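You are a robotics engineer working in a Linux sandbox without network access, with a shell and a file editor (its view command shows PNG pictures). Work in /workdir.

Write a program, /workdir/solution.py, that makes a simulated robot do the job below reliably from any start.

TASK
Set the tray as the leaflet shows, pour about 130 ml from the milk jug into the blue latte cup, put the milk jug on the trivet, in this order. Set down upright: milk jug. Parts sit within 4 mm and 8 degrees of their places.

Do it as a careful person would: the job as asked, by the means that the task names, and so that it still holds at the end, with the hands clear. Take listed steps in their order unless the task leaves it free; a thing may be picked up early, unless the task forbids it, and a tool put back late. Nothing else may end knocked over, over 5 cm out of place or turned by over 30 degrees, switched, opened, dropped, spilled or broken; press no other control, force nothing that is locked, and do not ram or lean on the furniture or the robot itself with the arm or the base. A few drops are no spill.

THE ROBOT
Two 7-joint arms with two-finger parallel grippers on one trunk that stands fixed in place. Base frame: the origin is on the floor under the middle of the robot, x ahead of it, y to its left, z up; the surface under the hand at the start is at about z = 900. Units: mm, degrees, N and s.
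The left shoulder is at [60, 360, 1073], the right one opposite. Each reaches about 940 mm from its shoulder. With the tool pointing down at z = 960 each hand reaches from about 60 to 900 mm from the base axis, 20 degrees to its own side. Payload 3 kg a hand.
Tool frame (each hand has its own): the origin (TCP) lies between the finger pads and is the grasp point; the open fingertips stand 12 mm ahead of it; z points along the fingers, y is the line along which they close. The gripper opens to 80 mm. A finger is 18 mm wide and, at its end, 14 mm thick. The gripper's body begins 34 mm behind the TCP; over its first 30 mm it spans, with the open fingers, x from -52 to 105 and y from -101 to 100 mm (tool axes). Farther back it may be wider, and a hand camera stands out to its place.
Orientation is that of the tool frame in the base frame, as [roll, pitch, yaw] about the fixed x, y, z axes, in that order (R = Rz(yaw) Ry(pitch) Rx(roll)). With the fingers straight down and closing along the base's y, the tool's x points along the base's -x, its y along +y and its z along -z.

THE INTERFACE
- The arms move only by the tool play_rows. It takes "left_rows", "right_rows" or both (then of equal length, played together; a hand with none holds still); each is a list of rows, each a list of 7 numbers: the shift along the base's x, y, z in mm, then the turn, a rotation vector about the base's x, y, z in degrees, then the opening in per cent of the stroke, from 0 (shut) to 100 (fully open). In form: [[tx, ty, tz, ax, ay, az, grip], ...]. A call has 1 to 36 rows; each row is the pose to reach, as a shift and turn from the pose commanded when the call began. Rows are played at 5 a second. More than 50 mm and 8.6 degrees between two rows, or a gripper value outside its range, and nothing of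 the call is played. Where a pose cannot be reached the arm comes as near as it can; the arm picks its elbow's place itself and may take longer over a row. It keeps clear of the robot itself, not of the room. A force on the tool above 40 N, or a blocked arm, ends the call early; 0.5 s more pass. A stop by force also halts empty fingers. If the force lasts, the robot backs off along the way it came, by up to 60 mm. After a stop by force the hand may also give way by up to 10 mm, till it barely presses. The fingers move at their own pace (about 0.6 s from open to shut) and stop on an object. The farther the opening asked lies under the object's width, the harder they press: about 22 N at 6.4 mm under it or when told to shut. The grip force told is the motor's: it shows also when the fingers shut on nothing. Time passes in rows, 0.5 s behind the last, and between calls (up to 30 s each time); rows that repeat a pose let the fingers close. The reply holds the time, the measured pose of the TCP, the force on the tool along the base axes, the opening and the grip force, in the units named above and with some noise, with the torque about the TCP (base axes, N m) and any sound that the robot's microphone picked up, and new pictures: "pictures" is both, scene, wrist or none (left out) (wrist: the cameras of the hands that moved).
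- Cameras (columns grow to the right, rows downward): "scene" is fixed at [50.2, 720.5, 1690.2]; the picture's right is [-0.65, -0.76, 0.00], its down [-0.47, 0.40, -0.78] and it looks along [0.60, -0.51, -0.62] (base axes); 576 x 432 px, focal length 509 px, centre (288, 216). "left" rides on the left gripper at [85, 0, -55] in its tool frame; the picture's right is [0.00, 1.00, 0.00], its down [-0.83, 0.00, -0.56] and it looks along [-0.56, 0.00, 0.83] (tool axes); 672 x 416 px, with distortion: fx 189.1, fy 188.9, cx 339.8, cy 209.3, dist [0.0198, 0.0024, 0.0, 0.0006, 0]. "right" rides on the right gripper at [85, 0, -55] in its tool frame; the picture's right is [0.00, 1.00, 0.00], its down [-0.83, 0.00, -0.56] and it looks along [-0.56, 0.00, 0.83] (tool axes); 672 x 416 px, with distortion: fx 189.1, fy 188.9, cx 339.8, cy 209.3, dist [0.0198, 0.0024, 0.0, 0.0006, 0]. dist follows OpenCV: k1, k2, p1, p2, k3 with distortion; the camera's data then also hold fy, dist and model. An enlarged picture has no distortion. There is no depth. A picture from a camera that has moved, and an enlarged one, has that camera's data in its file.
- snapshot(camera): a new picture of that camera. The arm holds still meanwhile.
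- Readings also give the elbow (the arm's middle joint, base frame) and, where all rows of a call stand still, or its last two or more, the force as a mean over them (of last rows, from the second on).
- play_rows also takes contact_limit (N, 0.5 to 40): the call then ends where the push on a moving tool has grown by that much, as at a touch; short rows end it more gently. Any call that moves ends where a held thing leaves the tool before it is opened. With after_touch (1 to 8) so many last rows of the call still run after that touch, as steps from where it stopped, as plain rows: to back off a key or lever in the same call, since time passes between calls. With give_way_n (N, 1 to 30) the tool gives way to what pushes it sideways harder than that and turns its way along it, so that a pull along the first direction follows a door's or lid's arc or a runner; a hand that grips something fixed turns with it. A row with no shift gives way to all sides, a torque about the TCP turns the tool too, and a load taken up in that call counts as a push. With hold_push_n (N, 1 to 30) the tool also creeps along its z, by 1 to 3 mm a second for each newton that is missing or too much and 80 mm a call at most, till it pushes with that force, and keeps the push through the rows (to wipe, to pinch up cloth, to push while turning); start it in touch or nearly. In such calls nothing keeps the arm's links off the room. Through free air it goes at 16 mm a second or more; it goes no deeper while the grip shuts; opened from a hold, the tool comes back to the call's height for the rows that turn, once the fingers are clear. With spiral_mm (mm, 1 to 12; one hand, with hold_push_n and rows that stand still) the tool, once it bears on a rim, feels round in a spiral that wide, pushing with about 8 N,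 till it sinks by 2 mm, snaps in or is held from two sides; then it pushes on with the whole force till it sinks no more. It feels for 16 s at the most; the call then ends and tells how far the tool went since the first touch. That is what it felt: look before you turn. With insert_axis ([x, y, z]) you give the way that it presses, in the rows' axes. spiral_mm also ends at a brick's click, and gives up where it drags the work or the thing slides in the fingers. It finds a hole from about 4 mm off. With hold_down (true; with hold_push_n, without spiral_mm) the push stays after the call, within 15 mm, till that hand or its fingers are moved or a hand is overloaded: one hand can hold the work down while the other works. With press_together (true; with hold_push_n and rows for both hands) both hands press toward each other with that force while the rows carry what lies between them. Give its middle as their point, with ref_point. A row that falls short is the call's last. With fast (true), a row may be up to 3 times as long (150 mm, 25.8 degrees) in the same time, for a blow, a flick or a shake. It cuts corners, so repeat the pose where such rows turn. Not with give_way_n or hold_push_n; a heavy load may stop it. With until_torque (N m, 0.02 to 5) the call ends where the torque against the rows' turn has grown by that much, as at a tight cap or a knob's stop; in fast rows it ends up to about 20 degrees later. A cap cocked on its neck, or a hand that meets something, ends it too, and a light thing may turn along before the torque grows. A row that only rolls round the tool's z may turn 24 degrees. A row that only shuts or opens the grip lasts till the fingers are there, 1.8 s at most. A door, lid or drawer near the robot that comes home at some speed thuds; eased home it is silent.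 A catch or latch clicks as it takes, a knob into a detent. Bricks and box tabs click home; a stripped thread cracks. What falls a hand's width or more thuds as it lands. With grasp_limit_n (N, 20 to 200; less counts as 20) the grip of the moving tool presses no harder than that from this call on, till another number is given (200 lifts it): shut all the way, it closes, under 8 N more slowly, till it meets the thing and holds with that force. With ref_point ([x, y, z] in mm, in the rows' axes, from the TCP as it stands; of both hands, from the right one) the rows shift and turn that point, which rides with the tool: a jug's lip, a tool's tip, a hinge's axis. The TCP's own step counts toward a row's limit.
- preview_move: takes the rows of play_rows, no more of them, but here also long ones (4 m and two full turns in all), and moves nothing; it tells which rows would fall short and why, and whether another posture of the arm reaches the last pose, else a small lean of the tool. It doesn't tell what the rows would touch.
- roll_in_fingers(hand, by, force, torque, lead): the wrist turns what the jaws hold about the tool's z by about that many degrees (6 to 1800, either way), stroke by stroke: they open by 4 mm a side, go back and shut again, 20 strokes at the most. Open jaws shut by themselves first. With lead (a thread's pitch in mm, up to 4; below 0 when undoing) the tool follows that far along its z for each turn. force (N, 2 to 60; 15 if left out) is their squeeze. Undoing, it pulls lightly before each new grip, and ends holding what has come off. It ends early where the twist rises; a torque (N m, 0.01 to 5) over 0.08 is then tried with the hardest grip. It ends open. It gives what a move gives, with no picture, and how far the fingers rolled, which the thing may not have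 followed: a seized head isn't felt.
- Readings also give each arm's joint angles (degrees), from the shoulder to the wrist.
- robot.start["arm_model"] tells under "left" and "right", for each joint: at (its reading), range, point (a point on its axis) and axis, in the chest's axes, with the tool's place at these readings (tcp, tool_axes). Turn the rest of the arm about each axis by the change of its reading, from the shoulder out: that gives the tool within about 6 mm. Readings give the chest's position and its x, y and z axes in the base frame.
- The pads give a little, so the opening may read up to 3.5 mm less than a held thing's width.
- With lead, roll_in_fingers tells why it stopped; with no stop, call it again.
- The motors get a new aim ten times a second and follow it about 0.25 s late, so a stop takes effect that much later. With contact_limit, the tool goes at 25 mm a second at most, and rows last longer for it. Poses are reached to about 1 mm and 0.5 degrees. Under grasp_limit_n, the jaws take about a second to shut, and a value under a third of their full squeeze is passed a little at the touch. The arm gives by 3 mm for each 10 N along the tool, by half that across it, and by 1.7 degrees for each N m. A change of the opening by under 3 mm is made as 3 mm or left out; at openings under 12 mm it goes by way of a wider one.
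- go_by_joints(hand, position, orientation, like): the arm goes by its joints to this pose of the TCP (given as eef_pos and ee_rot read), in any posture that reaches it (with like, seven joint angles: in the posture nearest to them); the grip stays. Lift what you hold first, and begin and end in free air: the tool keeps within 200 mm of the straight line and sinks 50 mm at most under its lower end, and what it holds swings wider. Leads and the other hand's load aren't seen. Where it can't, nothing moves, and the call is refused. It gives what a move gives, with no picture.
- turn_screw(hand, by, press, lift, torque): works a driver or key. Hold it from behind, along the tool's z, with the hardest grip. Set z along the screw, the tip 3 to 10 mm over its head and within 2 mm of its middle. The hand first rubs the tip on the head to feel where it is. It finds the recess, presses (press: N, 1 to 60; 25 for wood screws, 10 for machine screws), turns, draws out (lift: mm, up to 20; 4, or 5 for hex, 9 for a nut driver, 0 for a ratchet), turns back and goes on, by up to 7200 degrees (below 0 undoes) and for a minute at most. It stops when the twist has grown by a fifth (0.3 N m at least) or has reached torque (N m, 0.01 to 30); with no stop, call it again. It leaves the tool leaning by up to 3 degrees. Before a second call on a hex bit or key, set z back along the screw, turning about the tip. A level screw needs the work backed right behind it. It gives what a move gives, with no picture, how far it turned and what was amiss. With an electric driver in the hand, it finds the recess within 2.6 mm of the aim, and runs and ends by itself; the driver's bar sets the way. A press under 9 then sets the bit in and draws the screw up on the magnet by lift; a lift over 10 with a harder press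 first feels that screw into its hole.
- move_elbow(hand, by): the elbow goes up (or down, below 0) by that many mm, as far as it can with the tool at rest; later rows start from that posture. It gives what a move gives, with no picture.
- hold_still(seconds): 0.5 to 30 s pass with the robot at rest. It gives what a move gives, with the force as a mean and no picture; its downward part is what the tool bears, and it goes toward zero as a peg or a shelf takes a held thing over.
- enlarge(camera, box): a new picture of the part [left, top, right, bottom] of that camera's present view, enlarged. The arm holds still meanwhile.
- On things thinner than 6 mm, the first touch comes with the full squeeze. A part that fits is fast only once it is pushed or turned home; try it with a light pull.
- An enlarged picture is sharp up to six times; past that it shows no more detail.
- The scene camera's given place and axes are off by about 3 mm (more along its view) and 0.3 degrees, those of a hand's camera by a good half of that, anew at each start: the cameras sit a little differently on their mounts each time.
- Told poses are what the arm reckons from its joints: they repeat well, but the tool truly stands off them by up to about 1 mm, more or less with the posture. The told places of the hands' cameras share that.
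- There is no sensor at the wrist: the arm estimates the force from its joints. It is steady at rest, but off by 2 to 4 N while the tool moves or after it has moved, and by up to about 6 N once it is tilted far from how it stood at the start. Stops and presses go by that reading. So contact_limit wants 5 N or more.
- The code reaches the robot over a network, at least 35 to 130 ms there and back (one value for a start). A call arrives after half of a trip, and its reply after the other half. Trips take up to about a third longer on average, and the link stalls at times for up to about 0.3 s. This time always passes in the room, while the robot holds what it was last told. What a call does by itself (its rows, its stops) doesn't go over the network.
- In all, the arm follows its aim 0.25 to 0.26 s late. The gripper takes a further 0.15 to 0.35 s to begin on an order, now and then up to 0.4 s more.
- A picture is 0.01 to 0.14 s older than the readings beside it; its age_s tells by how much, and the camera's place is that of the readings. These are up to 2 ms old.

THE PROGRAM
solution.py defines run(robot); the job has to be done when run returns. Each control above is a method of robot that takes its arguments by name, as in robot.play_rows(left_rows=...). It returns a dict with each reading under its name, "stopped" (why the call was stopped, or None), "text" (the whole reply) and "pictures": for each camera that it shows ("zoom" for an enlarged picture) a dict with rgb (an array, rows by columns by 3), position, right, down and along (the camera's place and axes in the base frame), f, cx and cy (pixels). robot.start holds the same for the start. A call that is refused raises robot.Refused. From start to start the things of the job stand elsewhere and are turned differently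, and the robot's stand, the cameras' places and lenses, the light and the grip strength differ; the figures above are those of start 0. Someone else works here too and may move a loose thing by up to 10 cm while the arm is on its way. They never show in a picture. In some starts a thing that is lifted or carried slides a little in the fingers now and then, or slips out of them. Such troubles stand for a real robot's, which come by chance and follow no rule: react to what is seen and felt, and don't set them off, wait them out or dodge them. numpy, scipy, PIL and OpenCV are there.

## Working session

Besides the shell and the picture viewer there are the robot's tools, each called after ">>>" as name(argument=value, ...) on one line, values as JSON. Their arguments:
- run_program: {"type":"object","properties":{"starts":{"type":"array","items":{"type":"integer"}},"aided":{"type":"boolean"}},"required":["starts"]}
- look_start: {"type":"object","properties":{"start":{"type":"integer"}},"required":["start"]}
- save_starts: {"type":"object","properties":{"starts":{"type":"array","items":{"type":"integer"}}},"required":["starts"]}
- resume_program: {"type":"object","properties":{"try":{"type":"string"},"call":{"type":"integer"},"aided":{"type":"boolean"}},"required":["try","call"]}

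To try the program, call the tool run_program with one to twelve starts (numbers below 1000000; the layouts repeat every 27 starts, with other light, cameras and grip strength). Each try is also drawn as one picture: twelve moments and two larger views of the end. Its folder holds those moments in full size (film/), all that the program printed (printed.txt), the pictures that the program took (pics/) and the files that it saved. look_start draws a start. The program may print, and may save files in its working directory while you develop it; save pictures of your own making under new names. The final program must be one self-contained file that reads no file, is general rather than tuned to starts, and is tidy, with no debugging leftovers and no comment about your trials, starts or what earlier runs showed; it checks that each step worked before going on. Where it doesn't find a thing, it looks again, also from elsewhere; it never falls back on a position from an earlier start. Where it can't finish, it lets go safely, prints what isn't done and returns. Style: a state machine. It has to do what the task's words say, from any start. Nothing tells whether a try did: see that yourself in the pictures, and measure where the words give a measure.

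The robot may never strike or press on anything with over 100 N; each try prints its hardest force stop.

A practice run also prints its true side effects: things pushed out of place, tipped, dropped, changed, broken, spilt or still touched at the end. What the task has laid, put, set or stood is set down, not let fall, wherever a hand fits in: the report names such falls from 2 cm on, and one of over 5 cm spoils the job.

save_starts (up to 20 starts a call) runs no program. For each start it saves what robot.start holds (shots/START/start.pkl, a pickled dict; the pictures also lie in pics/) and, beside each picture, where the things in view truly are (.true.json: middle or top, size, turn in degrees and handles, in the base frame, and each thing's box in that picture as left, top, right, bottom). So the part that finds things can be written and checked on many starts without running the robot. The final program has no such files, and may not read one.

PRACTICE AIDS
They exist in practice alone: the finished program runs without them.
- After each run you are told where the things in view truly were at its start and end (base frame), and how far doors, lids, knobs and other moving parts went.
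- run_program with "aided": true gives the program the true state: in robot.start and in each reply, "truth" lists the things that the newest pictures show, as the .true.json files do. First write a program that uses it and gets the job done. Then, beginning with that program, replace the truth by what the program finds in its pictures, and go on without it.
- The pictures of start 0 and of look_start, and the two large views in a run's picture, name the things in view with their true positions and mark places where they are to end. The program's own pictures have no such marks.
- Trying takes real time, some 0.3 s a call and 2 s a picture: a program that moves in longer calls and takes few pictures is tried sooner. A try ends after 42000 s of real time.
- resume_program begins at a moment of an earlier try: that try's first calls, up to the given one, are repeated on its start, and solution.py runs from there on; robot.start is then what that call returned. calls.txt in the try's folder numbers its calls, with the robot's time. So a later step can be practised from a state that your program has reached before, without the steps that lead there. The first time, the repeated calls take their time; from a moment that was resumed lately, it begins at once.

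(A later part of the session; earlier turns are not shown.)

```bash
cd /workdir && cat src/70_errands.py
```

```text
# ---------------------------------------------------------------- moving things

class Errand:
    """Takes a thing from where it is to its place. A grasp is the pose of the tool in the thing's frame."""

    stops = (45, 15)                # how far short of the grasp the hand stops to look
    rise = 25                       # how high the thing is lifted, and hovers over its place
    sink = 0.5                      # how far below its place it is lowered, if it touches nothing
    pace = 0.8
    leeway = (3.0, 3.5, 5.0, 5.0)   # as Room.offset, for the thing to count as in its place

    def __init__(self, name, scout, grasps, dislike, opening, widths):
        self.name, self.scout, self.room = name, scout, scout.room
        self.grasps, self.dislike, self.opening, self.widths = grasps, dislike, opening, widths
        self.base, _, period = PLACES[name]
        self.ground = TRAY if self.base in PLACES else self.base
        self.spins = np.arange(0.0, 360, period or 20)
        self.arm = self.grasp = self.spin = self.lifted = None
        self.engaged = False

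    # The poses of the tool. Those at the pick and at the landing also take stacks of grasps.

    def resting_pose(self):
        """The thing's pose, stood upright where its slant is no more than the pictures' noise."""
        pose, middle = self.room.pose(self.name), LOOKS[self.name].middle
        return upright(pose @ frame(middle)) @ frame(-middle) if tilt_of(pose) < 8 else pose

    def targets(self, spins):
        return self.room.goal(self.name) @ rz(spins)

    def pick(self, pose, grasp):
        return pose @ grasp

    def lift(self, pose, grasp):
        return [shift(z=self.rise) @ pose @ grasp]

    def landing(self, target, grasp):
        """As low as the fingers can go without meeting what the thing goes on."""
        lowest = apply(target @ grasp, hand_skin(self.widths[1]))[..., 2].min(-1)
        return shift(z=np.maximum(self.room.top(self.base) + 1 - lowest, 0)) @ target @ grasp

    def hover(self, target, grasp):
        return shift(z=self.rise) @ self.landing(target, grasp)

    def grip(self):
        """The grasp as it has turned out."""
        return inverse(self.arm.in_hand)

    # Planning

    def load(self):
        return [self.name, *self.room.riders(self.name)]

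    def awkwardness(self, tools, opening):
        """Grows as the hand comes close to things and as its camera sinks; infinite where it doesn't fit."""
        skin = apply(tools, hand_skin(opening))
        gap, lowest = clearance(self.room.solids(self.load())[1:], skin), skin[..., 2].min(-1)
        cost = (0.6 / (1 + np.abs(gap)) + 0.4 * np.maximum(BOARD_TOP + 1.5 - lowest, 0)
                + 1.5 * np.maximum(-tools[:, 2, 0], 0))
        return np.where((gap > 0) & (lowest > COUNTER_TOP + 1), cost, np.inf)

    def options(self, arm, dislike):
        """The arm's best grasps, each with its cost and the target that suits it best."""
        rate, targets = arm.kinematics.rate, self.targets(self.spins)
        picks = self.pick(self.resting_pose(), self.grasps)
        costs = dislike + self.awkwardness(picks, self.opening)
        costs = costs + 0.5 * self.awkwardness(picks @ shift(z=-self.stops[0]), self.opening)
        free = cheapest(costs, 400)
        if len(free) == 0:
            return []
        strain, joints = rate(arm.joints, picks[free])
        costs = costs[free] + strain
        best = cheapest(costs, 900 // len(targets))
        if len(best) == 0:
            return []
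        which, target = [g.astype(int) for g in grid(best, range(len(targets)))]
        grasps = self.grasps[free[which]]
        landings = self.landing(targets[target], grasps)
        costs = costs[which] + self.awkwardness(landings, self.widths[1] + 8)
        costs = (costs + rate(joints[which], landings, inverse(grasps))[0]).reshape(len(best), -1)
        return [(costs[i].min(), arm, self.grasps[free[best[i]]], targets[np.argmin(costs[i])])
                for i in cheapest(costs.min(1), 30)]

    def is_feasible(self, arm, grasp, target):
        """Whether there are free ways to the thing and on to its place."""
        pose = self.resting_pose()
        pick, lift = self.pick(pose, grasp), self.lift(pose, grasp)
        stance = Stance(arm.kinematics, arm.joints, arm.pose, self.opening)
        way = stance.route(pick @ shift(z=-self.stops[0]), self.room.solids())
        if way is None:
            return False
        joints, strain = stance.along([*way, pick, *lift])
        loaded = Stance(arm.kinematics, joints[-1], lift[-1], self.widths[1], self.name, inverse(grasp))
        way = loaded.route(self.hover(target, grasp), self.room.solids(self.load())) if np.isfinite(strain) else None
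        return way is not None and np.isfinite(loaded.along([*way, self.landing(target, grasp)])[1])

    def arms(self):
        return self.room.arms

    def plan(self, setbacks):
        """Chooses the arm and the grasp; after setbacks, not the same again. Returns whether there is one."""
        dislike = self.dislike + 0.15 * setbacks * np.random.default_rng(setbacks).random(len(self.grasps))
        options = [option for arm in self.arms() for option in self.options(arm, dislike)]
        for _, arm, grasp, target in sorted(options, key=lambda option: option[0]):
            if self.is_feasible(arm, grasp, target):
                self.arm, self.grasp = arm, grasp
                return True
        return False

    # Doing

    def make_room(self):
        self.room.park(self.room.other(self.arm))

    def watch(self, name, expected):
        """Looks at a thing with the working hand. Returns whether it shows; raises if it has gone or moved far."""
        seen = self.scout.track(name, [self.arm])
        if seen is False:
            raise Lost(name)
        if length(place_of(self.room.pose(name)) - place_of(expected)) > 14:
            raise Trouble(f"the {name} has moved")
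        return bool(seen)

    def approach(self):
        """Brings the open hand up to the thing, looking at it on the way."""
        arm, planned = self.arm, self.resting_pose()
        arm.asked_opening = self.opening
        way = arm.stance.route(self.pick(planned, self.grasp) @ shift(z=-self.stops[0]), self.room.obstacles(arm))
        if way is None:
            raise Trouble(f"there is no way to the {self.name}")
        far = np.flatnonzero(length(place_of(way) - place_of(way[-1])) > 90)
        if len(far):
            arm.follow(way[:far[-1] + 1])
            self.watch(self.name, planned)
            way = way[far[-1] + 1:]
        arm.follow(way, 0.7)
        seen = self.watch(self.name, planned)
        for stop in self.stops[1:]:
            self.engaged = True
            arm.settle_at(self.pick(self.resting_pose(), self.grasp) @ shift(z=-stop))
            seen |= self.watch(self.name, planned)
        if not seen:
            raise Trouble(f"the {self.name} is out of the hand's sight")

    def close(self):
        arm, pick = self.arm, self.pick(self.resting_pose(), self.grasp)
        self.engaged = True
        arm.settle_at(pick @ shift(z=-self.stops[-1]))
        arm.follow(pick, 0.4, touch=8)
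        if not near(arm.pose, pick, 3, 4):
            raise Trouble(f"the fingers met something beside the {self.name}")
        arm.set_opening(0, 4)
        if not self.feels_held():
            raise Lost(self.name)
        arm.held, arm.in_hand = self.name, inverse(arm.pose) @ pick @ inverse(self.grasp)

    def take(self):
        pose = self.resting_pose()
        self.close()
        self.arm.follow(self.lift(pose, self.grasp), self.pace / 3)
        self.lifted, self.engaged = self.arm.pose, False
        self.make_sure()

    def feels_held(self):
        return self.widths[0] <= self.arm.opening <= self.widths[1]

    def holds(self):
        """Whether the thing is in the fingers; notes how it lies there. A thin one has to be seen."""
        if not self.feels_held():
            return False
        seen = self.scout.track(self.name, [self.arm])
        planned, actual = [vec(length(p[:2]), p[2]) for p in (place_of(self.grasp), place_of(self.grip()))]
        return self.widths[0] > 0 or bool(seen and length(actual - planned) < 14)

    def make_sure(self):
        if not self.holds():
            raise Trouble(f"the {self.name} is not in the fingers")

    def carry(self):
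        """Brings the thing over its place."""
        arm, grip, targets = self.arm, self.grip(), self.targets(self.spins)
        landings = self.landing(targets, grip)
        costs = np.minimum(self.awkwardness(landings, self.widths[1] + 8), 10)
        for i in cheapest(costs + arm.kinematics.rate(arm.joints, landings, arm.in_hand)[0], 5):
            if self.room.move(arm, [self.hover(targets[i], grip)], self.pace):
                self.spin = self.spins[i]
                return
        raise Trouble(f"there is no way to the place of the {self.name}")

    def aim(self):
        """Looks at the load and at its place, and lines them up."""
        expected = self.room.pose(self.ground)
        for _ in range(3):
            if not self.watch(self.ground, expected):
                self.scout.review([self.ground])
            self.make_sure()
            hover = self.hover(self.targets(self.spin), self.grip())
            if near(self.arm.pose, hover, 7, 7):
                return
            self.arm.settle_at(hover, self.pace / 2)

    def lower(self):
        """Lowers the thing into its place. Returns whether it got all the way down."""
        landing = self.landing(self.targets(self.spin), self.grip())
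        self.arm.settle_at(shift(z=10) @ landing, self.pace / 2)
        self.arm.follow(shift(z=-self.sink) @ landing, 0.25, touch=6)
        return place_of(self.arm.pose)[2] < place_of(landing)[2] + 3

    def set_down(self):
        for tries_left in (2, 1, 0):
            self.aim()
            self.engaged = True
            if self.lower() or not tries_left:
                break
            self.arm.follow(shift(z=self.rise) @ self.arm.pose, self.pace / 2)
        self.release(self.targets(self.spin))

    def open_fingers(self):
        self.arm.set_opening(max(self.arm.opening + 10, min(self.opening, 20)), 3)

    def release(self, pose):
        """Opens the hand and draws it back, leaving the thing at that pose."""
        if self.arm.held:
            self.arm.held, self.arm.in_hand, self.room.poses[self.name] = None, EMPTY, pose
        if self.engaged:
            self.engaged = False
            if self.arm.asked_opening == 0:
                self.open_fingers()
            self.arm.follow(self.arm.pose @ shift(z=-self.stops[0]), 0.4)

    def put_back(self):
        """Sets the load down where it came from, or failing that where it is."""
        if self.lifted is not None:
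            self.room.move(self.arm, [self.lifted], self.pace)
        height = apply(self.arm.pose, self.arm.stance.skin)[:, 2].min() - COUNTER_TOP
        self.engaged = True
        self.arm.follow(shift(z=-height - 2) @ self.arm.pose, 0.25, touch=6)
        self.release(self.room.pose(self.name))

    def is_in_place(self, lenience=1.0):
        return bool((self.room.offset(self.name) <= lenience * vec(self.leeway)).all())

    def check(self):
        """Looks whether the thing sits in its place."""
        for name in (self.ground, self.name):
            if not self.scout.track(name, [self.arm]):
                self.scout.review([name])
        return self.is_in_place()


def across(heights, spins, leans, back=FINGERTIP, x=0.0):
    """Grasps from above that span a thing, and how much each is to be avoided."""
    z, spin, lean = grid(heights, spins, leans)
    return shift(x, 0, z) @ hand_axes(spin, lean) @ shift(z=-back), np.abs(lean) / 100 + np.abs(z - heights[0]) / 12


class BiscuitErrand(Errand):
    """The biscuit settles in its dish by itself, and its dome tells little of its tilt."""

    leeway = (5.0, 6.0, 0.0, 25.0)


class SaucerErrand(Errand):
    """The saucer is too wide to span, so it is pinched by its sloping rim.

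    The hand can't lie as flat as that slope near the counter. It wedges the rim between its fingers, tips the saucer
    up on the far edge of its foot, and sets it down the same way.
    """

    stops = (45, 20)
    pace = 0.6
    SLOPE = 73

    def __init__(self, scout):
        spin, roll = grid(ALL_ROUND, (90, -90))
        super().__init__(SAUCER, scout, rz(spin) @ shift(-70, 0, 19.5) @ hand_axes(0, self.SLOPE, roll), 0, 20, (0, 12))

    def tipped(self, pose, grasp, tip, hand_tilt, forward=0.0):
        """The tool's pose with the saucer tipped by that angle, and the rim wedged as far as the hand's tilt needs."""
        spin = rz(bearing(-place_of(grasp)))
        grasp = inverse(spin) @ grasp
        wedge = max(0, self.SLOPE - hand_tilt - tip)
        gape = 13 * np.sin(np.radians(wedge)) + 3 * np.cos(np.radians(wedge)) - 3
        upward = np.sign(grasp[..., 2:3, 1]) * grasp[..., :3, 1]
        wedged = about(at(grasp, z=13) + 1.5 * upward, ry(wedge)) @ frame(-gape / 2 * upward) @ grasp
        return pose @ spin @ shift(x=forward) @ about((30, 0, 0), ry(tip)) @ wedged

    def pick(self, pose, grasp):
        return self.tipped(pose, grasp, 0, 26)

    def lift(self, pose, grasp):
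        path = [self.tipped(pose, grasp, *step) for step in ((7, 33), (14, 40), (22, 46))]
        return path + [shift(z=self.rise) @ path[-1]]

    def landing(self, target, grasp):
        return shift(z=0.5) @ self.tipped(target, grasp, 5, 32, 0.5)

    def hover(self, target, grasp):
        return shift(z=self.rise + 10) @ self.tipped(target, grasp, 22, 51)

    def grip(self):
        """The grasp without the saucer's sag, which goes as soon as it touches down."""
        grasp = inverse(self.arm.in_hand)
        axis = unit(np.cross(grasp[:3, 2], UP))
        return about(at(grasp, z=10), turn(axis * (self.SLOPE - tilt_of(grasp @ EMPTY)))) @ grasp

    def lower(self):
        """The foot's far edge goes into the recess first and slides on to its wall."""
        target, grip = self.targets(self.spin), self.grip()
        self.arm.settle_at(shift(z=10) @ self.tipped(target, grip, 20, 48, -3), 0.3)
        path = [shift(z=0.5) @ self.tipped(target, grip, *step) for step in ((17, 46, -3), (11, 40, 0))]
        self.arm.follow(path + [self.landing(target, grip)], 0.15)
        return True

    def open_fingers(self):
        for opening in (14, 19, 24):
            self.arm.set_opening(opening)

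    def plan(self, setbacks):
        return not self.room.riders(SAUCER) and super().plan(setbacks)


class CupErrand(Errand):
    """The cup would sag on its handle, so it is pinched by its rim."""

    stops = (32,)
    rise, sink, pace = 20, 3.0, 0.5

    def __init__(self, scout):
        spin, lean, roll = grid(range(35, 330, 10), (0, 12, -12, 24, -24, 36, -36), (0, 180))
        grasps = rz(spin) @ shift(47.2, 0, 58) @ ry(10) @ hand_axes(90, lean, roll) @ shift(z=-PAD_MIDDLE)
        super().__init__(CUP, scout, grasps, np.abs(lean) / 100, 26, (1, 10))


class JugErrand(Errand):
    """The right hand pinches the jug's flat handle from the side, so that it can pour by rolling."""

    stops = (45, 28)
    rise, sink, pace = 20, 3.0, 0.45
    leeway = (5.0, 4.0, 0.0, 5.0)
    HANDLE_BEARING = 182.0

    def __init__(self, scout):
        grasps = shift(73, 0, 87) @ hand_axes(-90, vec([88]), 180) @ shift(z=-9)
        super().__init__(JUG, scout, grasps, 0, 16, (0, 8))

    @classmethod
    def is_ready(cls, room):
        return abs(wrapped(yaw_of(room.pose(JUG)) - cls.HANDLE_BEARING)) < 15

    def arms(self):
        return self.room.arms[1:]


class JugTurning(Errand):
    """Turns the jug where it stands, by the top of its handle, till the right hand can take it."""

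    stops = (35,)
    pace = 0.5

    def __init__(self, scout):
        lean, roll = grid((-20, 0, 20, 40), (0, 180))
        grasps = shift(64, 0, 101) @ hand_axes(180, lean, roll) @ shift(z=-PAD_MIDDLE)
        super().__init__(JUG, scout, grasps, np.abs(lean) / 200, 40, (13, 22))
        self.spins = vec([JugErrand.HANDLE_BEARING])

    def targets(self, spins):
        return frame(place_of(self.room.pose(JUG))) @ rz(spins)

    def lift(self, pose, grasp):
        return glide(pose, self.targets(self.spins[0]), 12) @ grasp

    def landing(self, target, grasp):
        return target @ grasp

    def hover(self, target, grasp):
        return target @ grasp

    def take(self):
        self.close()

    def carry(self):
        self.arm.follow(self.lift(self.room.pose(JUG), self.grip()), self.pace)

    def set_down(self):
        self.release(self.room.pose(JUG))

    def check(self):
        return self.watch(JUG, self.room.pose(JUG)) and JugErrand.is_ready(self.room)


def errand_for(name, scout):
    if name == SAUCER:
        return SaucerErrand(scout)
    if name == CUP:
        return CupErrand(scout)
    if name == JUG:
        return JugErrand(scout)
    leans = (0, 12, -12, 24, -24, 36, -36)
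    grasps, opening, widths = {
        BISCUIT_DISH: (across((22, 25), ALL_ROUND, leans, PAD_MIDDLE), 72, (52, 60)),
        SUGAR_DISH: (across((19, 22), ALL_ROUND, leans, PAD_MIDDLE), 62, (42, 50)),
        BISCUIT: (across((5, 7), ALL_ROUND, leans), 48, (26, 36)),
        SUGAR: (across((9, 12), range(0, 360, 90), leans), 30, (11, 18)),
        SPOON: (across((2, 4), (0, 180), leans[:3], x=3), 26, (5, 12)),
    }[name]
    return (BiscuitErrand if name == BISCUIT else Errand)(name, scout, *grasps, opening, widths)
```

```bash
cd /workdir && cat src/80_pour.py src/90_service.py
```

```text
# ---------------------------------------------------------------- pouring

MILK = 130.0
SPOUT = vec(-57.5, 0, 108)
WATCH_FROM = [(-20, 200, 330), (-90, 220, 300), (30, 150, 380)]


def cup_radius(height):
    return 35.1 + 0.176 * height


def cup_volume(height):
    """Millilitres up to that height, from an arbitrary mark."""
    return np.pi * cup_radius(height) ** 3 / (3 * 0.176) / 1000


def drink_level(view, cup, blinds):
    """The height in the cup at which the drink meets the dark wall, and how clearly that shows."""
    heights, ring = np.arange(12, 62, 0.25), oval(1.0)[:-1:2]

    def rings(outward):
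        flat = (cup_radius(heights) + outward)[:, None, None] * ring
        return np.concatenate([flat, np.broadcast_to(heights[:, None, None], flat.shape[:2] + (1,))], -1)

    points, eye = rings(0), apply(inverse(cup), view.eye[None])[0]
    at_rim = points + (eye - points) * (65 - points[..., 2:]) / (eye[2] - points[..., 2:])
    seen = (length(at_rim[..., :2]) < 44) & view.shows(apply(cup, points), blinds)
    inner, outer = [view.colours(view.project(apply(cup, rings(outward))), 0.7) for outward in (-0.6, 0.6)]
    step = np.clip(inner[..., 0] - outer[..., 0], -0.4, 0.4)
    clearness = (step * seen).sum(1) / np.maximum(seen.sum(1), 16)
    peak = np.argmax(clearness)
    weights = np.maximum(clearness - 0.7 * clearness[peak], 0) * (np.abs(heights - heights[peak]) < 2.5) + 1e-12
    return np.average(heights, weights=weights), clearness[peak]


def pouring(cup, heading, tilt):
    """Poses of the jug, tilted toward the heading with its spout low over the cup.

    It swings round to that heading while it is still dry, which spares the wrist at both ends of the tilt.
    """
    heading = heading + np.interp(tilt, (0, 40), (18, 0))
    forward = np.interp(tilt, (0, 20, 40, 55), (-56, -31, -17, -15))
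    height = np.interp(tilt, (0, 20, 40, 55, 75), (140, 127, 105, 90, 86))
    return frame(place_of(cup)) @ rz(heading) @ shift(forward, 0, height) @ rz(180) @ ry(-tilt) @ frame(-SPOUT)


class Pourer:
    """Pours with the right hand while the left hand's camera watches the drink rise."""

    FLOW = 9.0          # ml a second
    PER_DEGREE = 8.5    # ml that the jug gives for each degree
    LAG = 0.8           # seconds that the milk runs on after a picture, if the jug goes back at once
    DRY_TILT, FULL_TILT = 34.0, 77.0

    def __init__(self, scout):
        self.scout, self.room = scout, scout.room
        self.watcher, self.arm = scout.arms
        self.espresso, self.milk, self.tilt, self.heading = None, 0.0, self.DRY_TILT, 0.0
        self.posts = 0

    @property
    def is_done(self):
        return self.milk > 0.92 * MILK

    def post_watcher(self):
        cup = place_of(self.room.pose(CUP))
        eye, self.posts = cup + WATCH_FROM[self.posts % len(WATCH_FROM)], self.posts + 1
        if not self.scout.post(self.watcher, eye, square(cup + 50 * UP, 60)):
            raise Trouble("there is no place to watch the cup from")

    def measure(self, find_cup=False):
        """Reads how much milk is in the cup. Returns the time of the reading."""
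        views = self.scout.close_ups(CUP, self.room.pose(CUP), [self.watcher])
        if not views or find_cup and not self.scout.track(CUP, [self.watcher], views):
            raise Lost(CUP)
        level, clearness = drink_level(views[0], self.room.pose(CUP), self.scout.blinds(CUP))
        if clearness < 0.015:
            raise Trouble("the drink's level doesn't show")
        if self.espresso is None:
            self.espresso = cup_volume(level)
        self.milk = cup_volume(level) - self.espresso
        return self.arm.link.readings["time_s"]

    def tools(self, tilts, heading=None):
        heading = self.heading if heading is None else heading
        return pouring(self.room.pose(CUP), heading, vec(tilts)) @ inverse(self.arm.in_hand)

    def cost(self, heading):
        """What it takes to pour toward that heading. The last degrees of the tilt may be out of reach, at a price."""
        arm, solids, tilts = self.arm, self.room.solids([JUG, CUP]), np.arange(0, 73, 4)
        path = self.tools(tilts, heading)
        cost, joints = arm.kinematics.rate(arm.joints, path[:1], arm.in_hand)
        stance = Stance(arm.kinematics, joints[0], path[0], arm.opening, JUG, arm.in_hand)
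        if clearance(solids, apply(path, stance.skin)).min() < 0:
            return np.inf
        history = stance.along(path)[0]
        strain = np.minimum(arm.kinematics.strain(history), np.where(tilts > 60, 4, np.inf))
        return cost[0] + strain.max() + strain.mean() + stance.crowding(path, history, solids)

    def come_up(self):
        """Brings the jug beside the cup and tilts it as far as it stays dry."""
        self.measure(find_cup=True)
        headings = np.arange(-40.0, 30, 5)
        for self.heading in headings[cheapest(vec([self.cost(heading) for heading in headings]), 3)]:
            if self.room.move(self.arm, self.tools([0]), 0.45):
                return
        raise Trouble("there is no way to pour")

    def pour(self):
        """Tilts on so that the milk runs evenly, and back just before there is enough."""
        arm = self.arm
        self.tilt = max(self.DRY_TILT, self.tilt - 10)
        try:
            arm.follow(self.tools(np.linspace(0, self.tilt, 12)), 0.4)
            then, flow, hold = self.measure(find_cup=True), 0.0, 0.0
            while self.tilt < self.FULL_TILT:
                before, step = self.milk, min(1.3 * flow / self.PER_DEGREE + 0.2 * (self.FLOW - flow), 2.0)
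                self.tilt += max(step, 0)
                if arm.play(self.tools([self.tilt - max(step, 0) / 2, self.tilt])):
                    raise Stopped("the pouring arm was stopped")
                now = self.measure()
                flow, cycle, then = (flow + 2 * max(self.milk - before, 0) / (now - then)) / 3, now - then, now
                hold = (MILK - self.milk) / max(flow, 2) - self.LAG
                if hold < cycle:
                    break
            rows = [self.tilt] * int(np.clip(round(5 * hold), 0, 8))
            arm.play(self.tools(rows + [self.tilt - back for back in (6, 13, 19, 23)]))
        finally:
            tilt = tilt_of(self.room.pose(JUG))
            arm.follow(self.tools(np.linspace(tilt, 0, 12)), 0.45)
        self.measure(find_cup=True)
# ---------------------------------------------------------------- the job

SURVEY, INSPECTION = "survey", "inspection"
PATIENCE = 6


class Service:
    """The job as a state machine: each state is a method that returns the next state."""

    def __init__(self, robot):
        link = Link(robot)
        self.room = Room([Arm(link, side) for side in ("left", "right")])
        self.scout = Scout(self.room)
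        self.pourer = Pourer(self.scout)
        self.step, self.errand = SURVEY, None
        self.done, self.given_up, self.lost = set(), set(), []
        self.setbacks = dict.fromkeys([SURVEY, INSPECTION, *PLACES], 0)
        self.bumped = False

    def run(self):
        state = self.choose_step
        while state:
            try:
                state = state()
            except Trouble as trouble:
                state = self.take_setback(trouble)
        self.report()

    def choose_step(self):
        """The first step that is neither done nor given up. The tray is inspected before the pour and at the end."""
        self.errand = None
        steps = [SURVEY, *PLACES]
        steps.insert(len(steps) - (JUG not in self.done), INSPECTION)
        self.step = next((step for step in steps if step not in self.done | self.given_up), None)
        if self.step is None or SURVEY in self.given_up:
            return self.finish
        if self.step in (SURVEY, INSPECTION):
            return self.survey if self.step == SURVEY else self.inspect
        needed = CUP if self.step == JUG else PLACES[self.step][0]
        if needed in PLACES and self.room.offset(needed)[0] > 12:
            self.given_up.add(self.step)
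            return self.choose_step
        must_turn = self.step == JUG and not JugErrand.is_ready(self.room)
        self.errand = JugTurning(self.scout) if must_turn else errand_for(self.step, self.scout)
        return self.plan

    def survey(self):
        self.scout.survey()
        self.done.add(SURVEY)
        return self.choose_step

    def plan(self):
        if not self.errand.plan(self.setbacks[self.step]):
            for arm in self.room.arms:
                self.room.park(arm)
            if not self.errand.plan(self.setbacks[self.step]):
                self.lost.append(self.step)
                raise Trouble(f"there is no way to take the {self.step}")
        return self.approach

    def must_pour(self):
        return isinstance(self.errand, JugErrand) and not self.pourer.is_done

    def approach(self):
        if self.must_pour():
            self.pourer.post_watcher()
        else:
            self.errand.make_room()
        self.errand.approach()
        return self.take

    def take(self):
        self.errand.take()
        return self.pour if self.must_pour() else self.carry

    def pour(self):
        self.pourer.come_up()
        self.errand.make_sure()
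        self.pourer.pour()
        if not self.pourer.is_done:
            raise Trouble(f"only {self.pourer.milk:.0f} ml are in the cup")
        self.errand.make_room()
        self.errand.make_sure()
        return self.carry

    def carry(self):
        self.errand.carry()
        return self.set_down

    def set_down(self):
        self.errand.set_down()
        return self.check

    def check(self):
        if not self.errand.check():
            raise Trouble(f"the {self.step} doesn't sit right")
        if not isinstance(self.errand, JugTurning):
            self.done.add(self.step)
            self.done.discard(INSPECTION)
        return self.choose_step

    def inspect(self):
        """Looks over what has been placed; what has since left its place is to be done again."""
        placed = [name for name in PLACES if name in self.done]
        self.scout.review([TRAY] + [name for name in placed if name != JUG])
        if JUG in placed:
            self.scout.review([JUG])
        self.done -= {name for name in placed if not errand_for(name, self.scout).is_in_place(2.0)}
        self.done.add(INSPECTION)
        return self.choose_step

    def take_setback(self, trouble):
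        print(f"{self.step or 'end'}: {trouble}")
        if self.step is None:
            return None
        self.setbacks[self.step] += 1
        self.bumped |= isinstance(trouble, Stopped)
        if isinstance(trouble, Lost):
            self.lost.append(trouble.name)
        return self.recover if self.setbacks[self.step] < 2 * PATIENCE else self.finish

    def recover(self):
        """Gets the hand into a safe state: clear of the things, or with its load securely held."""
        errand, worn_out = self.errand, self.setbacks[self.step] >= PATIENCE
        if errand and errand.arm:
            if errand.arm.held and not errand.holds():
                self.lost.append(errand.name)
                self.bumped = False
            elif errand.arm.held and not worn_out and not errand.engaged:
                return self.search
            elif errand.arm.held:
                errand.put_back()
                self.lost.append(errand.name)
            errand.release(self.room.pose(errand.name))
        if worn_out:
            self.given_up.add(self.step)
            self.lost.clear()
        return self.search

    def search(self):
        """Finds again what is missing; after a bump, looks everything over."""
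        if self.bumped and SURVEY in self.done:
            self.bumped = False
            for name in [name for name in self.room.poses if not self.room.holder(name)]:
                self.scout.review([name])
        while self.lost:
            self.scout.find_again(self.lost[0])
            self.lost = [name for name in self.lost if name != self.lost[0]]
        if not (self.errand and self.errand.arm and self.errand.arm.held):
            return self.choose_step
        if self.must_pour():
            self.pourer.post_watcher()
            return self.pour
        self.errand.make_room()
        return self.carry

    def finish(self):
        self.step = None
        if self.errand and self.errand.arm and self.errand.arm.held:
            self.errand.put_back()
        for arm in self.room.arms:
            self.room.park(arm)

    def report(self):
        undone = [f"the {name} is not in its place" for name in PLACES if name not in self.done]
        if not self.pourer.is_done:
            undone.append("the milk is not poured")
        print("Not done: " + "; ".join(undone) if undone else f"Done, with {self.pourer.milk:.0f} ml of milk.")


def run(robot):
    Service(robot).run()
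```

```bash
cd /workdir && cat src/50_fit.py src/55_looks.py; cat dev/y0.py
```

```text
# ---------------------------------------------------------------- fitting shapes to pictures

TOP, SIDE, INSIDE = (0, 1), (1, 0), (-1, 0)


def edge(corners, z=0.0, faces=(TOP, SIDE), spacing=3.0, weight=1.0):
    """Points on a line through the corners, each with its direction, its two faces and its weight.

    A face is given by how far it looks out (to the right of the line) and up. An edge shows where one of its
    faces is turned to the eye.
    """
    corners = vec(corners)
    if corners.shape[1] == 2:
        corners = np.column_stack([corners, np.full(len(corners), z)])
    way = np.concatenate([[0], np.cumsum(length(np.diff(corners, axis=0)))])
    count = max(2, round(way[-1] / spacing))
    stops = (np.arange(count) + 0.5) * way[-1] / count
    before, points, after = [np.stack([np.interp(stops + d, way, c) for c in corners.T], -1) for d in (-0.3, 0, 0.3)]
    along = unit(after - before)
    out = unit(np.cross(along, UP))
    normals = [np.broadcast_to(f if len(f) == 3 else f[0] * out + f[1] * UP, out.shape) for f in (faces[0], faces[-1])]
    return np.column_stack([points, along, *normals, np.full(count, weight)])


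def oval(x, y=None, middle=(0, 0), span=(0, 360)):
    angle = np.radians(np.linspace(*span, 145))
    return middle + np.stack([x * np.cos(angle), (y or x) * np.sin(angle)], -1)


def oblong(x, y, radius=0.0, middle=(0, 0)):
    arcs = [oval(radius, middle=vec(sx * (x - radius), sy * (y - radius)) + middle, span=(90 * i, 90 * i + 90))
            for i, (sx, sy) in enumerate(((1, 1), (-1, 1), (-1, -1), (1, -1)))]
    return np.concatenate(arcs + [arcs[0][:1]])


class Look:
    """How a thing shows in pictures.

    It is fitted by its edges, or by the outline of a smooth bulk. It is first spotted by a round patch
    (x, z and radius) of some tint: ranges of lightness, redness and blueness, as logarithms against the counter.
    """

    def __init__(self, edges=(), bulk=None, patch=(0, 0, 0), tint=None, spins=(0,), lean=0):
        self.edges = np.concatenate(edges) if edges else None
        self.bulk, self.tint, self.spins, self.lean = bulk, tint, spins, lean
        self.patch, self.radius = vec(patch[0], 0, patch[1]), patch[2]
        points = bulk if bulk is not None else self.edges[:, :3]
        self.middle = vec(0, 0, np.mean(points[:, 2]))
        self.size = length(points - self.middle).max()
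        self.freedom = vec(100, 100, 6 if self.size < 100 else 0.5, lean / 2 + 0.3, lean / 2 + 0.3, 30)

    def seen_from(self, poses, eye):
        """For each pose the edge points, their directions and their weights (none where hidden), in the room."""
        eyes = (eye - place_of(poses))[:, None] @ poses[:, :3, :3]
        if self.bulk is not None:
            ray = unit(eyes - self.middle)
            first = unit(np.cross(ray, (0.6, 0.8, 0)))
            circle = oval(1.0)[:-1:4]
            outward = circle[:, :1] * first + circle[:, 1:] * np.cross(ray, first)
            points = self.bulk[np.argmax(outward @ self.bulk.T, -1)]
            along, weights = np.cross(ray, outward), np.ones(points.shape[:2])
        else:
            points, along, one, other, weights = np.split(self.edges, (3, 6, 9, 12), 1)
            rays = unit(eyes - points)
            facing = np.maximum((rays * one).sum(-1), (rays * other).sum(-1))
            weights = weights[:, 0] * np.clip(8 * facing, 0, 1)
        return apply(poses, points), along @ np.swapaxes(poses[:, :3, :3], 1, 2), weights

    def in_sight(self, pose, view, solids):
        """The share of its edges that a view would show."""
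        points, _, weights = self.seen_from(pose[None], view.eye)
        return (weights * view.shows(points, solids)).sum() / (weights.sum() + 1e-9)

    def likeness(self, colours):
        """How well each colour goes with the tint, from 0 to 1."""
        red, green, blue = np.moveaxis(np.log(colours + 0.025), -1, 0)
        tints = np.stack([(red + green + blue) / 3, red - green, blue - green], -1)
        low, high = vec(self.tint).T
        return np.exp(-0.5 * length((tints - np.clip(tints, low, high)) / (0.25, 0.05, 0.07)) ** 2)

    def tinted(self, poses, views, solids=()):
        """For each pose, how much of the patch has the right tint."""
        spread = np.concatenate([oval(part * self.radius)[:-1:18] for part in (0.3, 0.55, 0.75)])
        points = apply(poses, self.patch + np.column_stack([spread, np.zeros(len(spread))]))
        seen = np.array([view.shows(points, solids) for view in views])
        alike = np.array([self.likeness(view.colours(view.project(points), 1.4)) for view in views])
        return (seen * alike).sum((0, 2)) / np.maximum(seen.sum((0, 2)), 4)


def spots(look, views, middle, half, solids=(), count=8):
    """The likeliest places of a thing's patch on a level square: well tinted, with edges all round."""
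    step = look.radius / 5
    line = step * np.arange(-int(half / step) - 7, int(half / step) + 8)
    points = middle + np.stack([*np.meshgrid(line, line), np.zeros((len(line),) * 2)], -1)
    total, seen = np.zeros((2, len(line), len(line)))
    for view in views:
        colours = view.colours(view.project(points), 0.4 * step * np.median(view.scale(points)))
        shown = view.shows(points, solids).astype(np.float32)
        down, across = np.gradient(np.log(colours + 0.1), axis=(0, 1))
        ringed = 0.0
        for x, y in oval(1.0)[:-1:12]:
            change = length(x * across + y * down) ** 2
            clear = cv2.dilate(change / (change + 0.07 ** 2), np.ones((3, 3)))
            ringed += np.roll(clear, (-round(5 * y), -round(5 * x)), (0, 1)) / 12
        cover = cv2.blur(shown, (9, 9)) ** 2
        total += cover * ringed ** 2 * np.sqrt(cv2.blur(look.likeness(colours) * shown, (7, 7)) + 1e-6)
        seen += cover
    merit = cv2.GaussianBlur(total / np.maximum(seen, 1), (0, 0), 1.0)[7:-7, 7:-7]
    peaks = np.argwhere((merit >= cv2.dilate(merit, np.ones((7, 7)))) & (merit > 0.15 * merit.max() + 0.002))
    peaks = peaks[np.argsort(-merit[tuple(peaks.T)])[:count]] + 7
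    return points[tuple(peaks.T)]


def nearest_edges(view, pixels, normals, reach):
    """How far along each normal the picture has an edge, and how sure that is; the reach is in pixels."""
    step = max(reach / 2, 0.7)
    stops = step * np.arange(-7, 8, dtype=np.float32)
    colours = view.colours(pixels[..., None, :].astype(np.float32) + normals[..., None, :].astype(np.float32) * stops[:, None],
                           0.7 * step)
    change = (colours[..., 2:, :] - colours[..., :-2, :]) / (colours.mean(-2, keepdims=True) + 0.1)
    change = change + 1.5 * (change - change.mean(-1, keepdims=True))
    before, after = np.roll(change, 1, 1), np.roll(change, -1, 1)
    contrast = np.sqrt(squared((2 * change + before + after) / 4) / 3)
    clutter = np.minimum(squared(change - before), squared(change - after))[..., 1:-1] / 3
    left, middle, right = contrast[..., :-2], contrast[..., 1:-1], contrast[..., 2:]
    peaks = (middle >= left) & (middle > right)
    offsets = stops[2:-2] + step * np.clip((right - left) / np.maximum(4 * middle - 2 * left - 2 * right, 1e-6), -0.5, 0.5)
    clear = middle ** 2 / (middle ** 2 + 0.04 ** 2 + (0.3 * contrast.max(-1, keepdims=True)) ** 2 + 2 * clutter)
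    votes = peaks * clear * np.exp(-0.5 * (offsets / reach) ** 2)
    sharp = votes ** 2
    return (sharp * offsets).sum(-1) / (sharp.sum(-1) + 1e-9), votes.max(-1)


def fit(look, starts, views, reach, doubt, solids=(), drift=1.0):
    """Moves each start pose till the thing's edges lie on those in the views.

    The reach (mm) is how far off a start may be, the doubt how freely it may shift (mm) and turn (degrees).
    Each view may drift a little, as the cameras are not quite where they are said to be.
    Returns the poses and, for each, the share of the edges that the pictures bear out.
    """
    poses, count = np.array(starts), 6 + 3 * len(views)
    centres = at(poses, *look.middle)
    play = []
    for view in views:
        sideways = (0.3 + 0.002 * length(view.eye - centres.mean(0))) * view.scale(centres).mean()
        play += [sideways, sideways, 0.25 / look.size]
    stiffness = 1 / np.concatenate([doubt[:3], np.radians(doubt[3:]), drift * vec(play) + 1e-6]) ** 2
    drifts = np.zeros((len(poses), len(views), 3))
    for radius in np.concatenate([np.geomspace(reach, 0.5, int(3 * np.log2(reach / 0.5)) + 2), [0.5, 0.5]]):
        centres = at(poses, *look.middle)
        moved = np.concatenate([centres - at(starts, *look.middle), np.radians(turn_between(starts, poses)),
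                                drifts.reshape(len(poses), -1)], 1)
        matrix, pull = np.tile(np.diag(stiffness), (len(poses), 1, 1)), -stiffness * moved
        borne, shown, whole = np.zeros((3, len(poses)))
        for i, view in enumerate(views):
            points, along, weights = look.seen_from(poses, view.eye)
            whole += weights.sum(1)
            weights = weights * view.shows(points, solids)
            pixels = view.project(points)
            normals = unit(view.project(points + 0.1 * along) - pixels)[..., ::-1] * (1, -1)
            spread = max(radius * np.median(view.scale(centres)), 1.2)
            outward = pixels - view.project(centres)[:, None]
            drifted = pixels + drifts[:, i, None, :2] + drifts[:, i, None, 2:] * outward
            offsets, sure = nearest_edges(view, drifted, normals, spread)
            slope = np.concatenate([normals, -(normals * (pixels - view.middle)).sum(-1, keepdims=True) / view.focal], -1)
            slope = view.scale(points)[..., None] * slope @ view.camera[:3, :3].T
            rates = np.zeros(points.shape[:2] + (count,))
            rates[..., :3], rates[..., 3:6] = slope, np.cross(points - centres[:, None], slope)
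            rates[..., 6 + 3 * i:8 + 3 * i], rates[..., 8 + 3 * i] = normals, (normals * outward).sum(-1)
            trusted = rates * (weights * sure * 40 / weights.shape[1] / spread ** 2)[..., None]
            matrix += np.swapaxes(trusted, 1, 2) @ rates
            pull += (trusted * offsets[..., None]).sum(1)
            borne, shown = borne + (weights * sure).sum(1), shown + weights.sum(1)
        change = np.linalg.solve(matrix, pull[..., None])[..., 0]
        poses = frame(change[:, :3]) @ about(centres, turn(np.degrees(change[:, 3:6]))) @ poses
        drifts += change[:, 6:].reshape(drifts.shape)
    return poses, borne / np.maximum(shown, 0.35 * whole + 1e-9)


def jitter(pose, look, millimetres, degrees=0.0, count=12):
    """The pose, and others close to it."""
    noise = np.random.default_rng(0).normal(size=(count, 6)) * np.minimum(np.arange(count), 1)[:, None]
    centre = at(pose, *look.middle)
    return frame(noise[:, :3] * millimetres) @ about(centre, turn(noise[:, 3:] * degrees)) @ pose


def best_fit(look, starts, views, reach, doubt, solids=(), drift=1.0):
    """The best of the fits from these starts, polished, and how well it shows."""
    poses, borne = fit(look, starts, views, reach, doubt, solids, drift)
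    close = jitter(poses[np.argmax(borne)], look, np.minimum(doubt[:3] / 2, 1.3), np.minimum(doubt[3:] / 2, 1.5))
    poses, borne = fit(look, close, views, 1.0, doubt, solids, drift)
    best = np.argmax(borne)
    return poses[best], borne[best]


def identify(look, starts, views, reach, solids):
    """The best fit of a thing that lies loose, and how much its edges and its tint speak for it."""
    pose, borne = best_fit(look, starts, views, reach, look.freedom, solids)
    return pose, borne * min(1.0, 2.5 * look.tinted(pose[None], views, solids)[0])


def search(look, views, middle, half, solids=()):
    """Poses that the thing may have within the square, each with how well it shows."""
    leans = np.concatenate([[(0, 0, 0)], level(oval(look.lean)[:-1:24], 0)]) if look.lean else np.zeros((1, 3))
    turns = (turn(leans)[:, None] @ rz(vec(look.spins))).reshape(-1, 4, 4)
    found = []
    for spot in spots(look, views, middle + look.patch * UP, half, solids):
        showing = [view for view in views if view.shows(spot, solids)]
        if showing:
            starts = frame(spot) @ turns @ frame(-look.patch)
            poses, borne = fit(look, starts, showing, look.radius / 3, look.freedom, solids)
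            starts = poses[np.argmax(borne)] @ rz(vec(look.spins))
            found.append(identify(look, starts, showing, look.radius / 10 + 1, solids))
    return found


def face_up(pose):
    """The pose of the sugar cube, taken from the face that it most nearly stands on."""
    turns = frame(axes=Rotation.create_group("O").as_matrix())
    poses = pose @ shift(z=8) @ turns @ shift(z=-8)
    return poses[np.argmin(tilt_of(poses) + 0.01 * length(turn_between(pose, poses)))]
def dish_edges(rim, z, floor, foot):
    return [edge(oval(rim), z), edge(oval(rim - 2.5), z, (TOP, INSIDE), weight=0.5),
            edge(oval(floor), 8, [(-0.85, 0.53)], weight=0.6), edge(oval(foot), 0, [(0.85, -0.45)], weight=0.3)]


def recess_edges(corners):
    return [edge(corners, 16, [TOP], 6), edge(corners, 11, [INSIDE], 6, 0.5)]


def mirrored(corners):
    return np.concatenate([corners, vec(corners)[::-1] * (1, -1, 1)])


def level(corners, z):
    return np.column_stack([corners, np.full(len(corners), z)])


ALL_ROUND = range(0, 360, 15)
LOOKS = {
    MACHINE: Look([edge([(-21, -175), (-21, 86)], 63, spacing=8),
                   edge([(-57, -175), (-57, 86)], 8, [(-1, 0, 0)], 10, 0.7),
                   *[edge([(-52, y), (20, y)], 63, [TOP], 4) for y in (-178, 88.5)],
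                   *[edge([(-38, y), (20, y)], 58, [TOP], 5, 0.6) for y in (-196, 106)],
                   *[edge([(-57, y, 12), (-57, y, 55)], faces=[(-1, 0, 0)], spacing=5) for y in (-178, 88.5)]]),
    TRAY: Look([edge(oblong(165, 95, 14), 16, spacing=10), edge(oblong(165, 95, 14), 0, [SIDE], 14, 0.5),
                *recess_edges(oval(31.5, middle=(-78, 0))), *recess_edges(oval(21.3, middle=(48, 34))),
                *recess_edges(oval(16.3, middle=(122, 34))), *recess_edges(oblong(64.7, 13.7, 13.7, (80, -52)))],
               patch=(70, 16, 95), tint=((-1.7, -0.6), (0.15, 0.42), (-0.28, 0)), spins=range(0, 360, 30)),
    TRIVET: Look([edge(oval(56), 7.7, spacing=6), edge(oval(55.6), 0, [SIDE], 6, 0.5),
                  edge(oval(50), 8, [TOP], 8, 0.5), edge(oval(48), 8, [TOP], 8, 0.5)],
                 patch=(0, 8, 56), tint=((-1.3, -0.5), (0.2, 0.4), (-0.6, -0.25))),
    SAUCER: Look([edge(oval(70), 21, spacing=6), edge(oval(67.5), 21, [TOP], 6)],
                 patch=(0, 21, 70), tint=((-0.8, 0.5), (-0.1, 0.08), (-0.08, 0.3)), lean=15),
    BISCUIT_DISH: Look(dish_edges(28.85, 21.7, 17.8, 19.2),
                       patch=(0, 17, 29), tint=((-2.3, -0.5), (-0.8, -0.17), (-0.35, 0.1)), lean=30),
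    SUGAR_DISH: Look(dish_edges(23.8, 18.8, 14, 14.7),
                     patch=(0, 15, 24), tint=((-2.5, -0.5), (-0.7, 0), (0.3, 1.3)), lean=30),
    BISCUIT: Look(bulk=np.concatenate([level(oval(r), z) for r, z in (
                      (14.3, 0), (16.3, 3), (16.7, 6), (15.8, 10), (13.7, 13.5), (10.2, 16.5), (5, 18.5))]),
                  patch=(0, 8, 16), tint=((-1.4, -0.3), (0.18, 0.4), (-0.7, -0.32)), lean=30),
    SUGAR: Look([edge(oblong(7.75, 7.75), 15.8, spacing=2), edge(oblong(7.7, 7.7), 0.2, [SIDE], 2, 0.7),
                 *[edge([(7.7 * x, 7.7 * y, 0), (7.7 * x, 7.7 * y, 16)], faces=[(x, 0, 0), (0, y, 0)], spacing=2)
                   for x in (-1, 1) for y in (-1, 1)]],
                patch=(0, 12, 10), tint=((-1, 0.3), (-0.08, 0.07), (-0.08, 0.25)), spins=(0, 30, 60), lean=30),
    SPOON: Look([edge(oval(16, 11, (-44, 0), (12, 348)), 6),
                 edge([(-10, 1.8), (-28, 1.8)], 5.5), edge([(-28, -1.8), (-10, -1.8)], 5.5),
                 edge(oblong(35, 4.75, 1, (25, 0)), 7.3, weight=0.6),
                 edge(oblong(35, 4.7, 1, (25, 0)), 0.5, [SIDE], weight=0.4)],
                patch=(-44, 6, 13), tint=((-1.5, 0.5), (-0.1, 0.1), (-0.1, 0.3)), spins=ALL_ROUND),
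    CUP: Look([edge(oval(49.9, span=(18, 342)), 64, spacing=5), edge(oval(46), 64, (TOP, INSIDE), 5, 0.6),
               edge(mirrored([(49, -13, 63), (54, -9.5, 62), (61, -7.5, 62), (72, -7, 61), (80, -7, 56), (84, -5, 48),
                              (85, 0, 46)]), weight=1.3)],
              patch=(0, 64, 50), tint=((-3, -0.8), (-0.7, 0.3), (0.3, 1.5)), spins=ALL_ROUND),
    JUG: Look([edge(np.concatenate([level(oval(40.7, span=(-135, 135)), 109), mirrored(
                   [(-28.8, 28.8, 109), (-36, 20.5, 109), (-42, 14.5, 109), (-50, 9, 108), (-56, 4, 107), (-57.5, 0, 107)])]),
                    spacing=4),
               edge(oval(44), 0, [SIDE], 6, 0.5), edge([(45, -9), (71, -9)], 103), edge([(71, 9), (45, 9)], 103),
               *[edge([(73, y, 100), (73, y, 34)], faces=[(1, 0, 0), (0, y / 9, 0)], spacing=4) for y in (-9, 9)]],
              patch=(0, 109, 41), tint=((-1.2, 0.5), (-0.1, 0.15), (-0.15, 0.2)), spins=ALL_ROUND),
}
OPEN_FINGERS = Look([edge(vec(line) * (1, side, 1), faces=[(1, 0, 0)], spacing=1) for side in (-1, 1) for line in (
    [(9.6, 40, 8.7), (9.6, 52.5, 8.7)], [(9.7, 48.8, -5.6), (9.7, 48.8, 7.9)], [(9.7, 53.7, -5.6), (9.7, 53.7, 7.9)],
    [(-6.7, 47.5, -6.7), (8.3, 47.5, -6.7)], [(-7.5, 39.5, -6.3), (-7.5, 46.5, -6.3)],
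    [(9.9, 48.6, -8.1), (9.9, 55.6, -19.1)], [(9.9, 56.2, -8.1), (9.9, 61.6, -16.6)],
    [(-8.5, 48.2, -8.3), (-8.5, 54.2, -17.8)])])
# dev overlay: logs pictures, truth and errors to files; the logic stays unaided
import pickle,time,traceback
np.set_printoptions(precision=1,suppress=True,linewidth=200)
SIZE_Z={TRAY:16,TRIVET:8,SAUCER:21,BISCUIT_DISH:22,SUGAR_DISH:19,BISCUIT:19,SUGAR:16,SPOON:8,CUP:65,JUG:110}
OFFX={CUP:17.5,JUG:9}
SHORT={TRAY:'tray',TRIVET:'trivet',SAUCER:'saucer',BISCUIT_DISH:'green',SUGAR_DISH:'blue',BISCUIT:'biscuit',SUGAR:'lump',SPOON:'spoon',CUP:'cup',JUG:'jug',MACHINE:'machine'}
class D: log=[]; T={}; n=0; tag=''; lines=[]; link=None; job=None; scores=[]; states=[]
def say(*a): D.lines.append(f"{D.n:3d} {D.link.readings['time_s']:6.1f} "+' '.join(str(x) for x in a))
_call=Link.call
def _note(r):
    tr=r.get('truth')
    for t in (tr['things'] if isinstance(tr,dict) else tr or []):
        old=D.T.get(t['name']); D.T[t['name']]=t
        if old and t['name'] in SHORT and D.job and not D.job.room.holder(t['name']) and not (D.job.errand and D.job.errand.name==t['name'] and D.job.errand.lifted is not None) and length(vec(old['centre'])-t['centre'])>2.5: say('  TRUTH MOVED',SHORT[t['name']],old['centre'],t['centre'],'yaw',old['yaw'],t['yaw'],'tilt',t['tilt'])
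def call(s,name,**a):
    D.link=s; r=_call(s,name,**a); D.n+=1; _note(r)
    if r.get('stopped'): say('  stopped:',r['stopped'])
    if name=='enlarge':
        p=r['pictures']['zoom']; arm=[x for x in D.job.room.arms if x.side==a['camera']][0]
        D.log.append(dict(pic={**p,'rgb':None,'png':cv2.imencode('.png',p['rgb'])[1]},hand=a['camera'],tag=D.tag,truth=r.get('truth'),call=D.n,offset=arm.camera.offset,white=arm.camera.white,
            beliefs={n:D.job.room.pose(n) for n in D.job.room.poses},held=[x.held for x in D.job.room.arms],state={k:v for k,v in s.readings.items() if k not in('pictures','truth','text','arm_model')}))
    return r
Link.call=call
def err(name,P):
    t=D.T.get(name)
    if not t: return f'at {place_of(P)} tilt {tilt_of(P):.0f}'
    tt=t['tilt'] if name!=SUGAR else abs(wrapped(t['tilt'],90))
    return f"err {at(P,OFFX.get(name,0),0,SIZE_Z[name]/2)-vec(t['centre'])} tilt {tilt_of(P):.1f}/{tt:.0f}"+(f" yaw {wrapped(yaw_of(P)-t['yaw'],90 if name==SUGAR else 360):.1f}" if len(LOOKS[name].spins)>1 else '')
_bf=best_fit
def best_fit(*a,**k):
    r=_bf(*a,**k); D.scores.append(r[1]); return r
_track=Scout.track
def track(s,name,arms,views=None):
    D.tag='track '+SHORT[name]; D.scores=[]; b=s.room.pose(name); r=_track(s,name,arms,views); P=s.room.pose(name); h=s.room.holder(name)
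    say(f'  #{len(D.log)-1} track',SHORT[name],''.join(a.side[0] for a in arms),r,'/'.join('%.2f'%x for x in D.scores),'moved %.1f'%length(place_of(P)-place_of(b)),err(name,P),f'held o={h.opening}' if h else ''); return r
Scout.track=track
_spot=Scout.spot; _cu=Scout.close_ups; _credit=Scout.credit; _search=search; _identify=identify
def spot(s,name,views,middle,half):
    global search,identify
    D.tag='spot '+SHORT[name]; t0=time.process_time(); txt=[]
    def good(P): t=D.T.get(name); return '' if not t else '*' if length(at(P,OFFX.get(name,0),0,SIZE_Z[name]/2)-vec(t['centre']))<6 else '!'
    def search(*a):
        global identify
        F=_search(*a); txt.extend('%.2f%s'%(m*s.credit(name,p),good(p)) for p,m in sorted(F,key=lambda f:-f[1]*s.credit(name,f[0]))[:4]); txt.append('|')
        def identify(*a): p,m=_identify(*a); txt.append('%.2f%s'%(m,good(p))); return p,m
        return F
    try: r=_spot(s,name,views,middle,half)
    finally: search,identify=_search,_identify
    say(f'  #{len(D.log)-1} spot',SHORT[name],r,*txt,err(name,s.room.poses[name]) if r else '','cpu %.1f'%(time.process_time()-t0)); D.tag='tile'; return r
Scout.spot=spot
_sm=Scout.spot_machine
def sm(s,g):
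    r=_sm(s,g); t=D.T.get('power button'); say('  machine',r,place_of(s.room.machine) if r else '',t and t['centre']); return r
Scout.spot_machine=sm
_dl=drink_level
def drink_level(*a):
    r=_dl(*a); p=D.job.pourer; say(f'  #{len(D.log)-1} level %.2f clear %.3f milk %.1f tilt %.1f'%(*r,cup_volume(r[0])-(p.espresso or cup_volume(r[0])),tilt_of(D.job.room.pose(JUG))),'true tilt',D.T.get(JUG,{}).get('tilt'),'o',p.arm.opening); return r
_ip=Errand.is_in_place
def ip(s,l=1.0):
    r=_ip(s,l); txt=''
    if D.T:
        def tp(n): t=D.T[n]; return frame(t['centre'])@rz(t['yaw'])@shift(-OFFX.get(n,0),0,-SIZE_Z[n]/2)
        b,pl,per=PLACES[s.name]; G=frame(place_of(tp(b)))@rz(D.T[TRAY]['yaw'])@pl; E=inverse(G)@tp(s.name)
        txt=f"TRUE {place_of(E)} yaw {wrapped(yaw_of(E),per) if per else 0:.1f} tilt {D.T[s.name]['tilt']}"
    say('  placed',SHORT[s.name],r,s.room.offset(s.name),txt); return r
Errand.is_in_place=ip
def wrap(n):
    f=getattr(Service,n)
    def g(s,*a):
        e=s.errand; arm=e and e.arm; D.tag=n
        if n=='take_setback': say('SETBACK',a[0])
        elif n not in('plan','choose_step'): say(n,SHORT.get(s.step,s.step),*((arm.side,'o',arm.opening,'q',arm.joints.round().astype(int)) if arm else ()))
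        if n=='approach': D.states.append((D.n,dict(poses=dict(s.room.poses),machine=s.room.machine,done=set(s.done),cams=[(a.camera.mount,a.camera.offset,a.camera.white) for a in s.room.arms])))
        return f(s,*a)
    setattr(Service,n,g)
for n in 'survey plan approach take pour carry set_down check inspect take_setback recover search finish'.split(): wrap(n)
def run(robot):
    _note(robot.start); D.job=job=Service(robot); D.link=job.room.arms[0].link; D.link.readings.setdefault('time_s',0)
    try: job.run()
    except Exception: say(traceback.format_exc()); raise
    finally:
        say('end cpu %.0f'%time.process_time()); open('dev.txt','w').write('\n'.join(D.lines)+'\n'); pickle.dump(D.log,open('log.pkl','wb')); pickle.dump(D.states,open('states.pkl','wb'))
```

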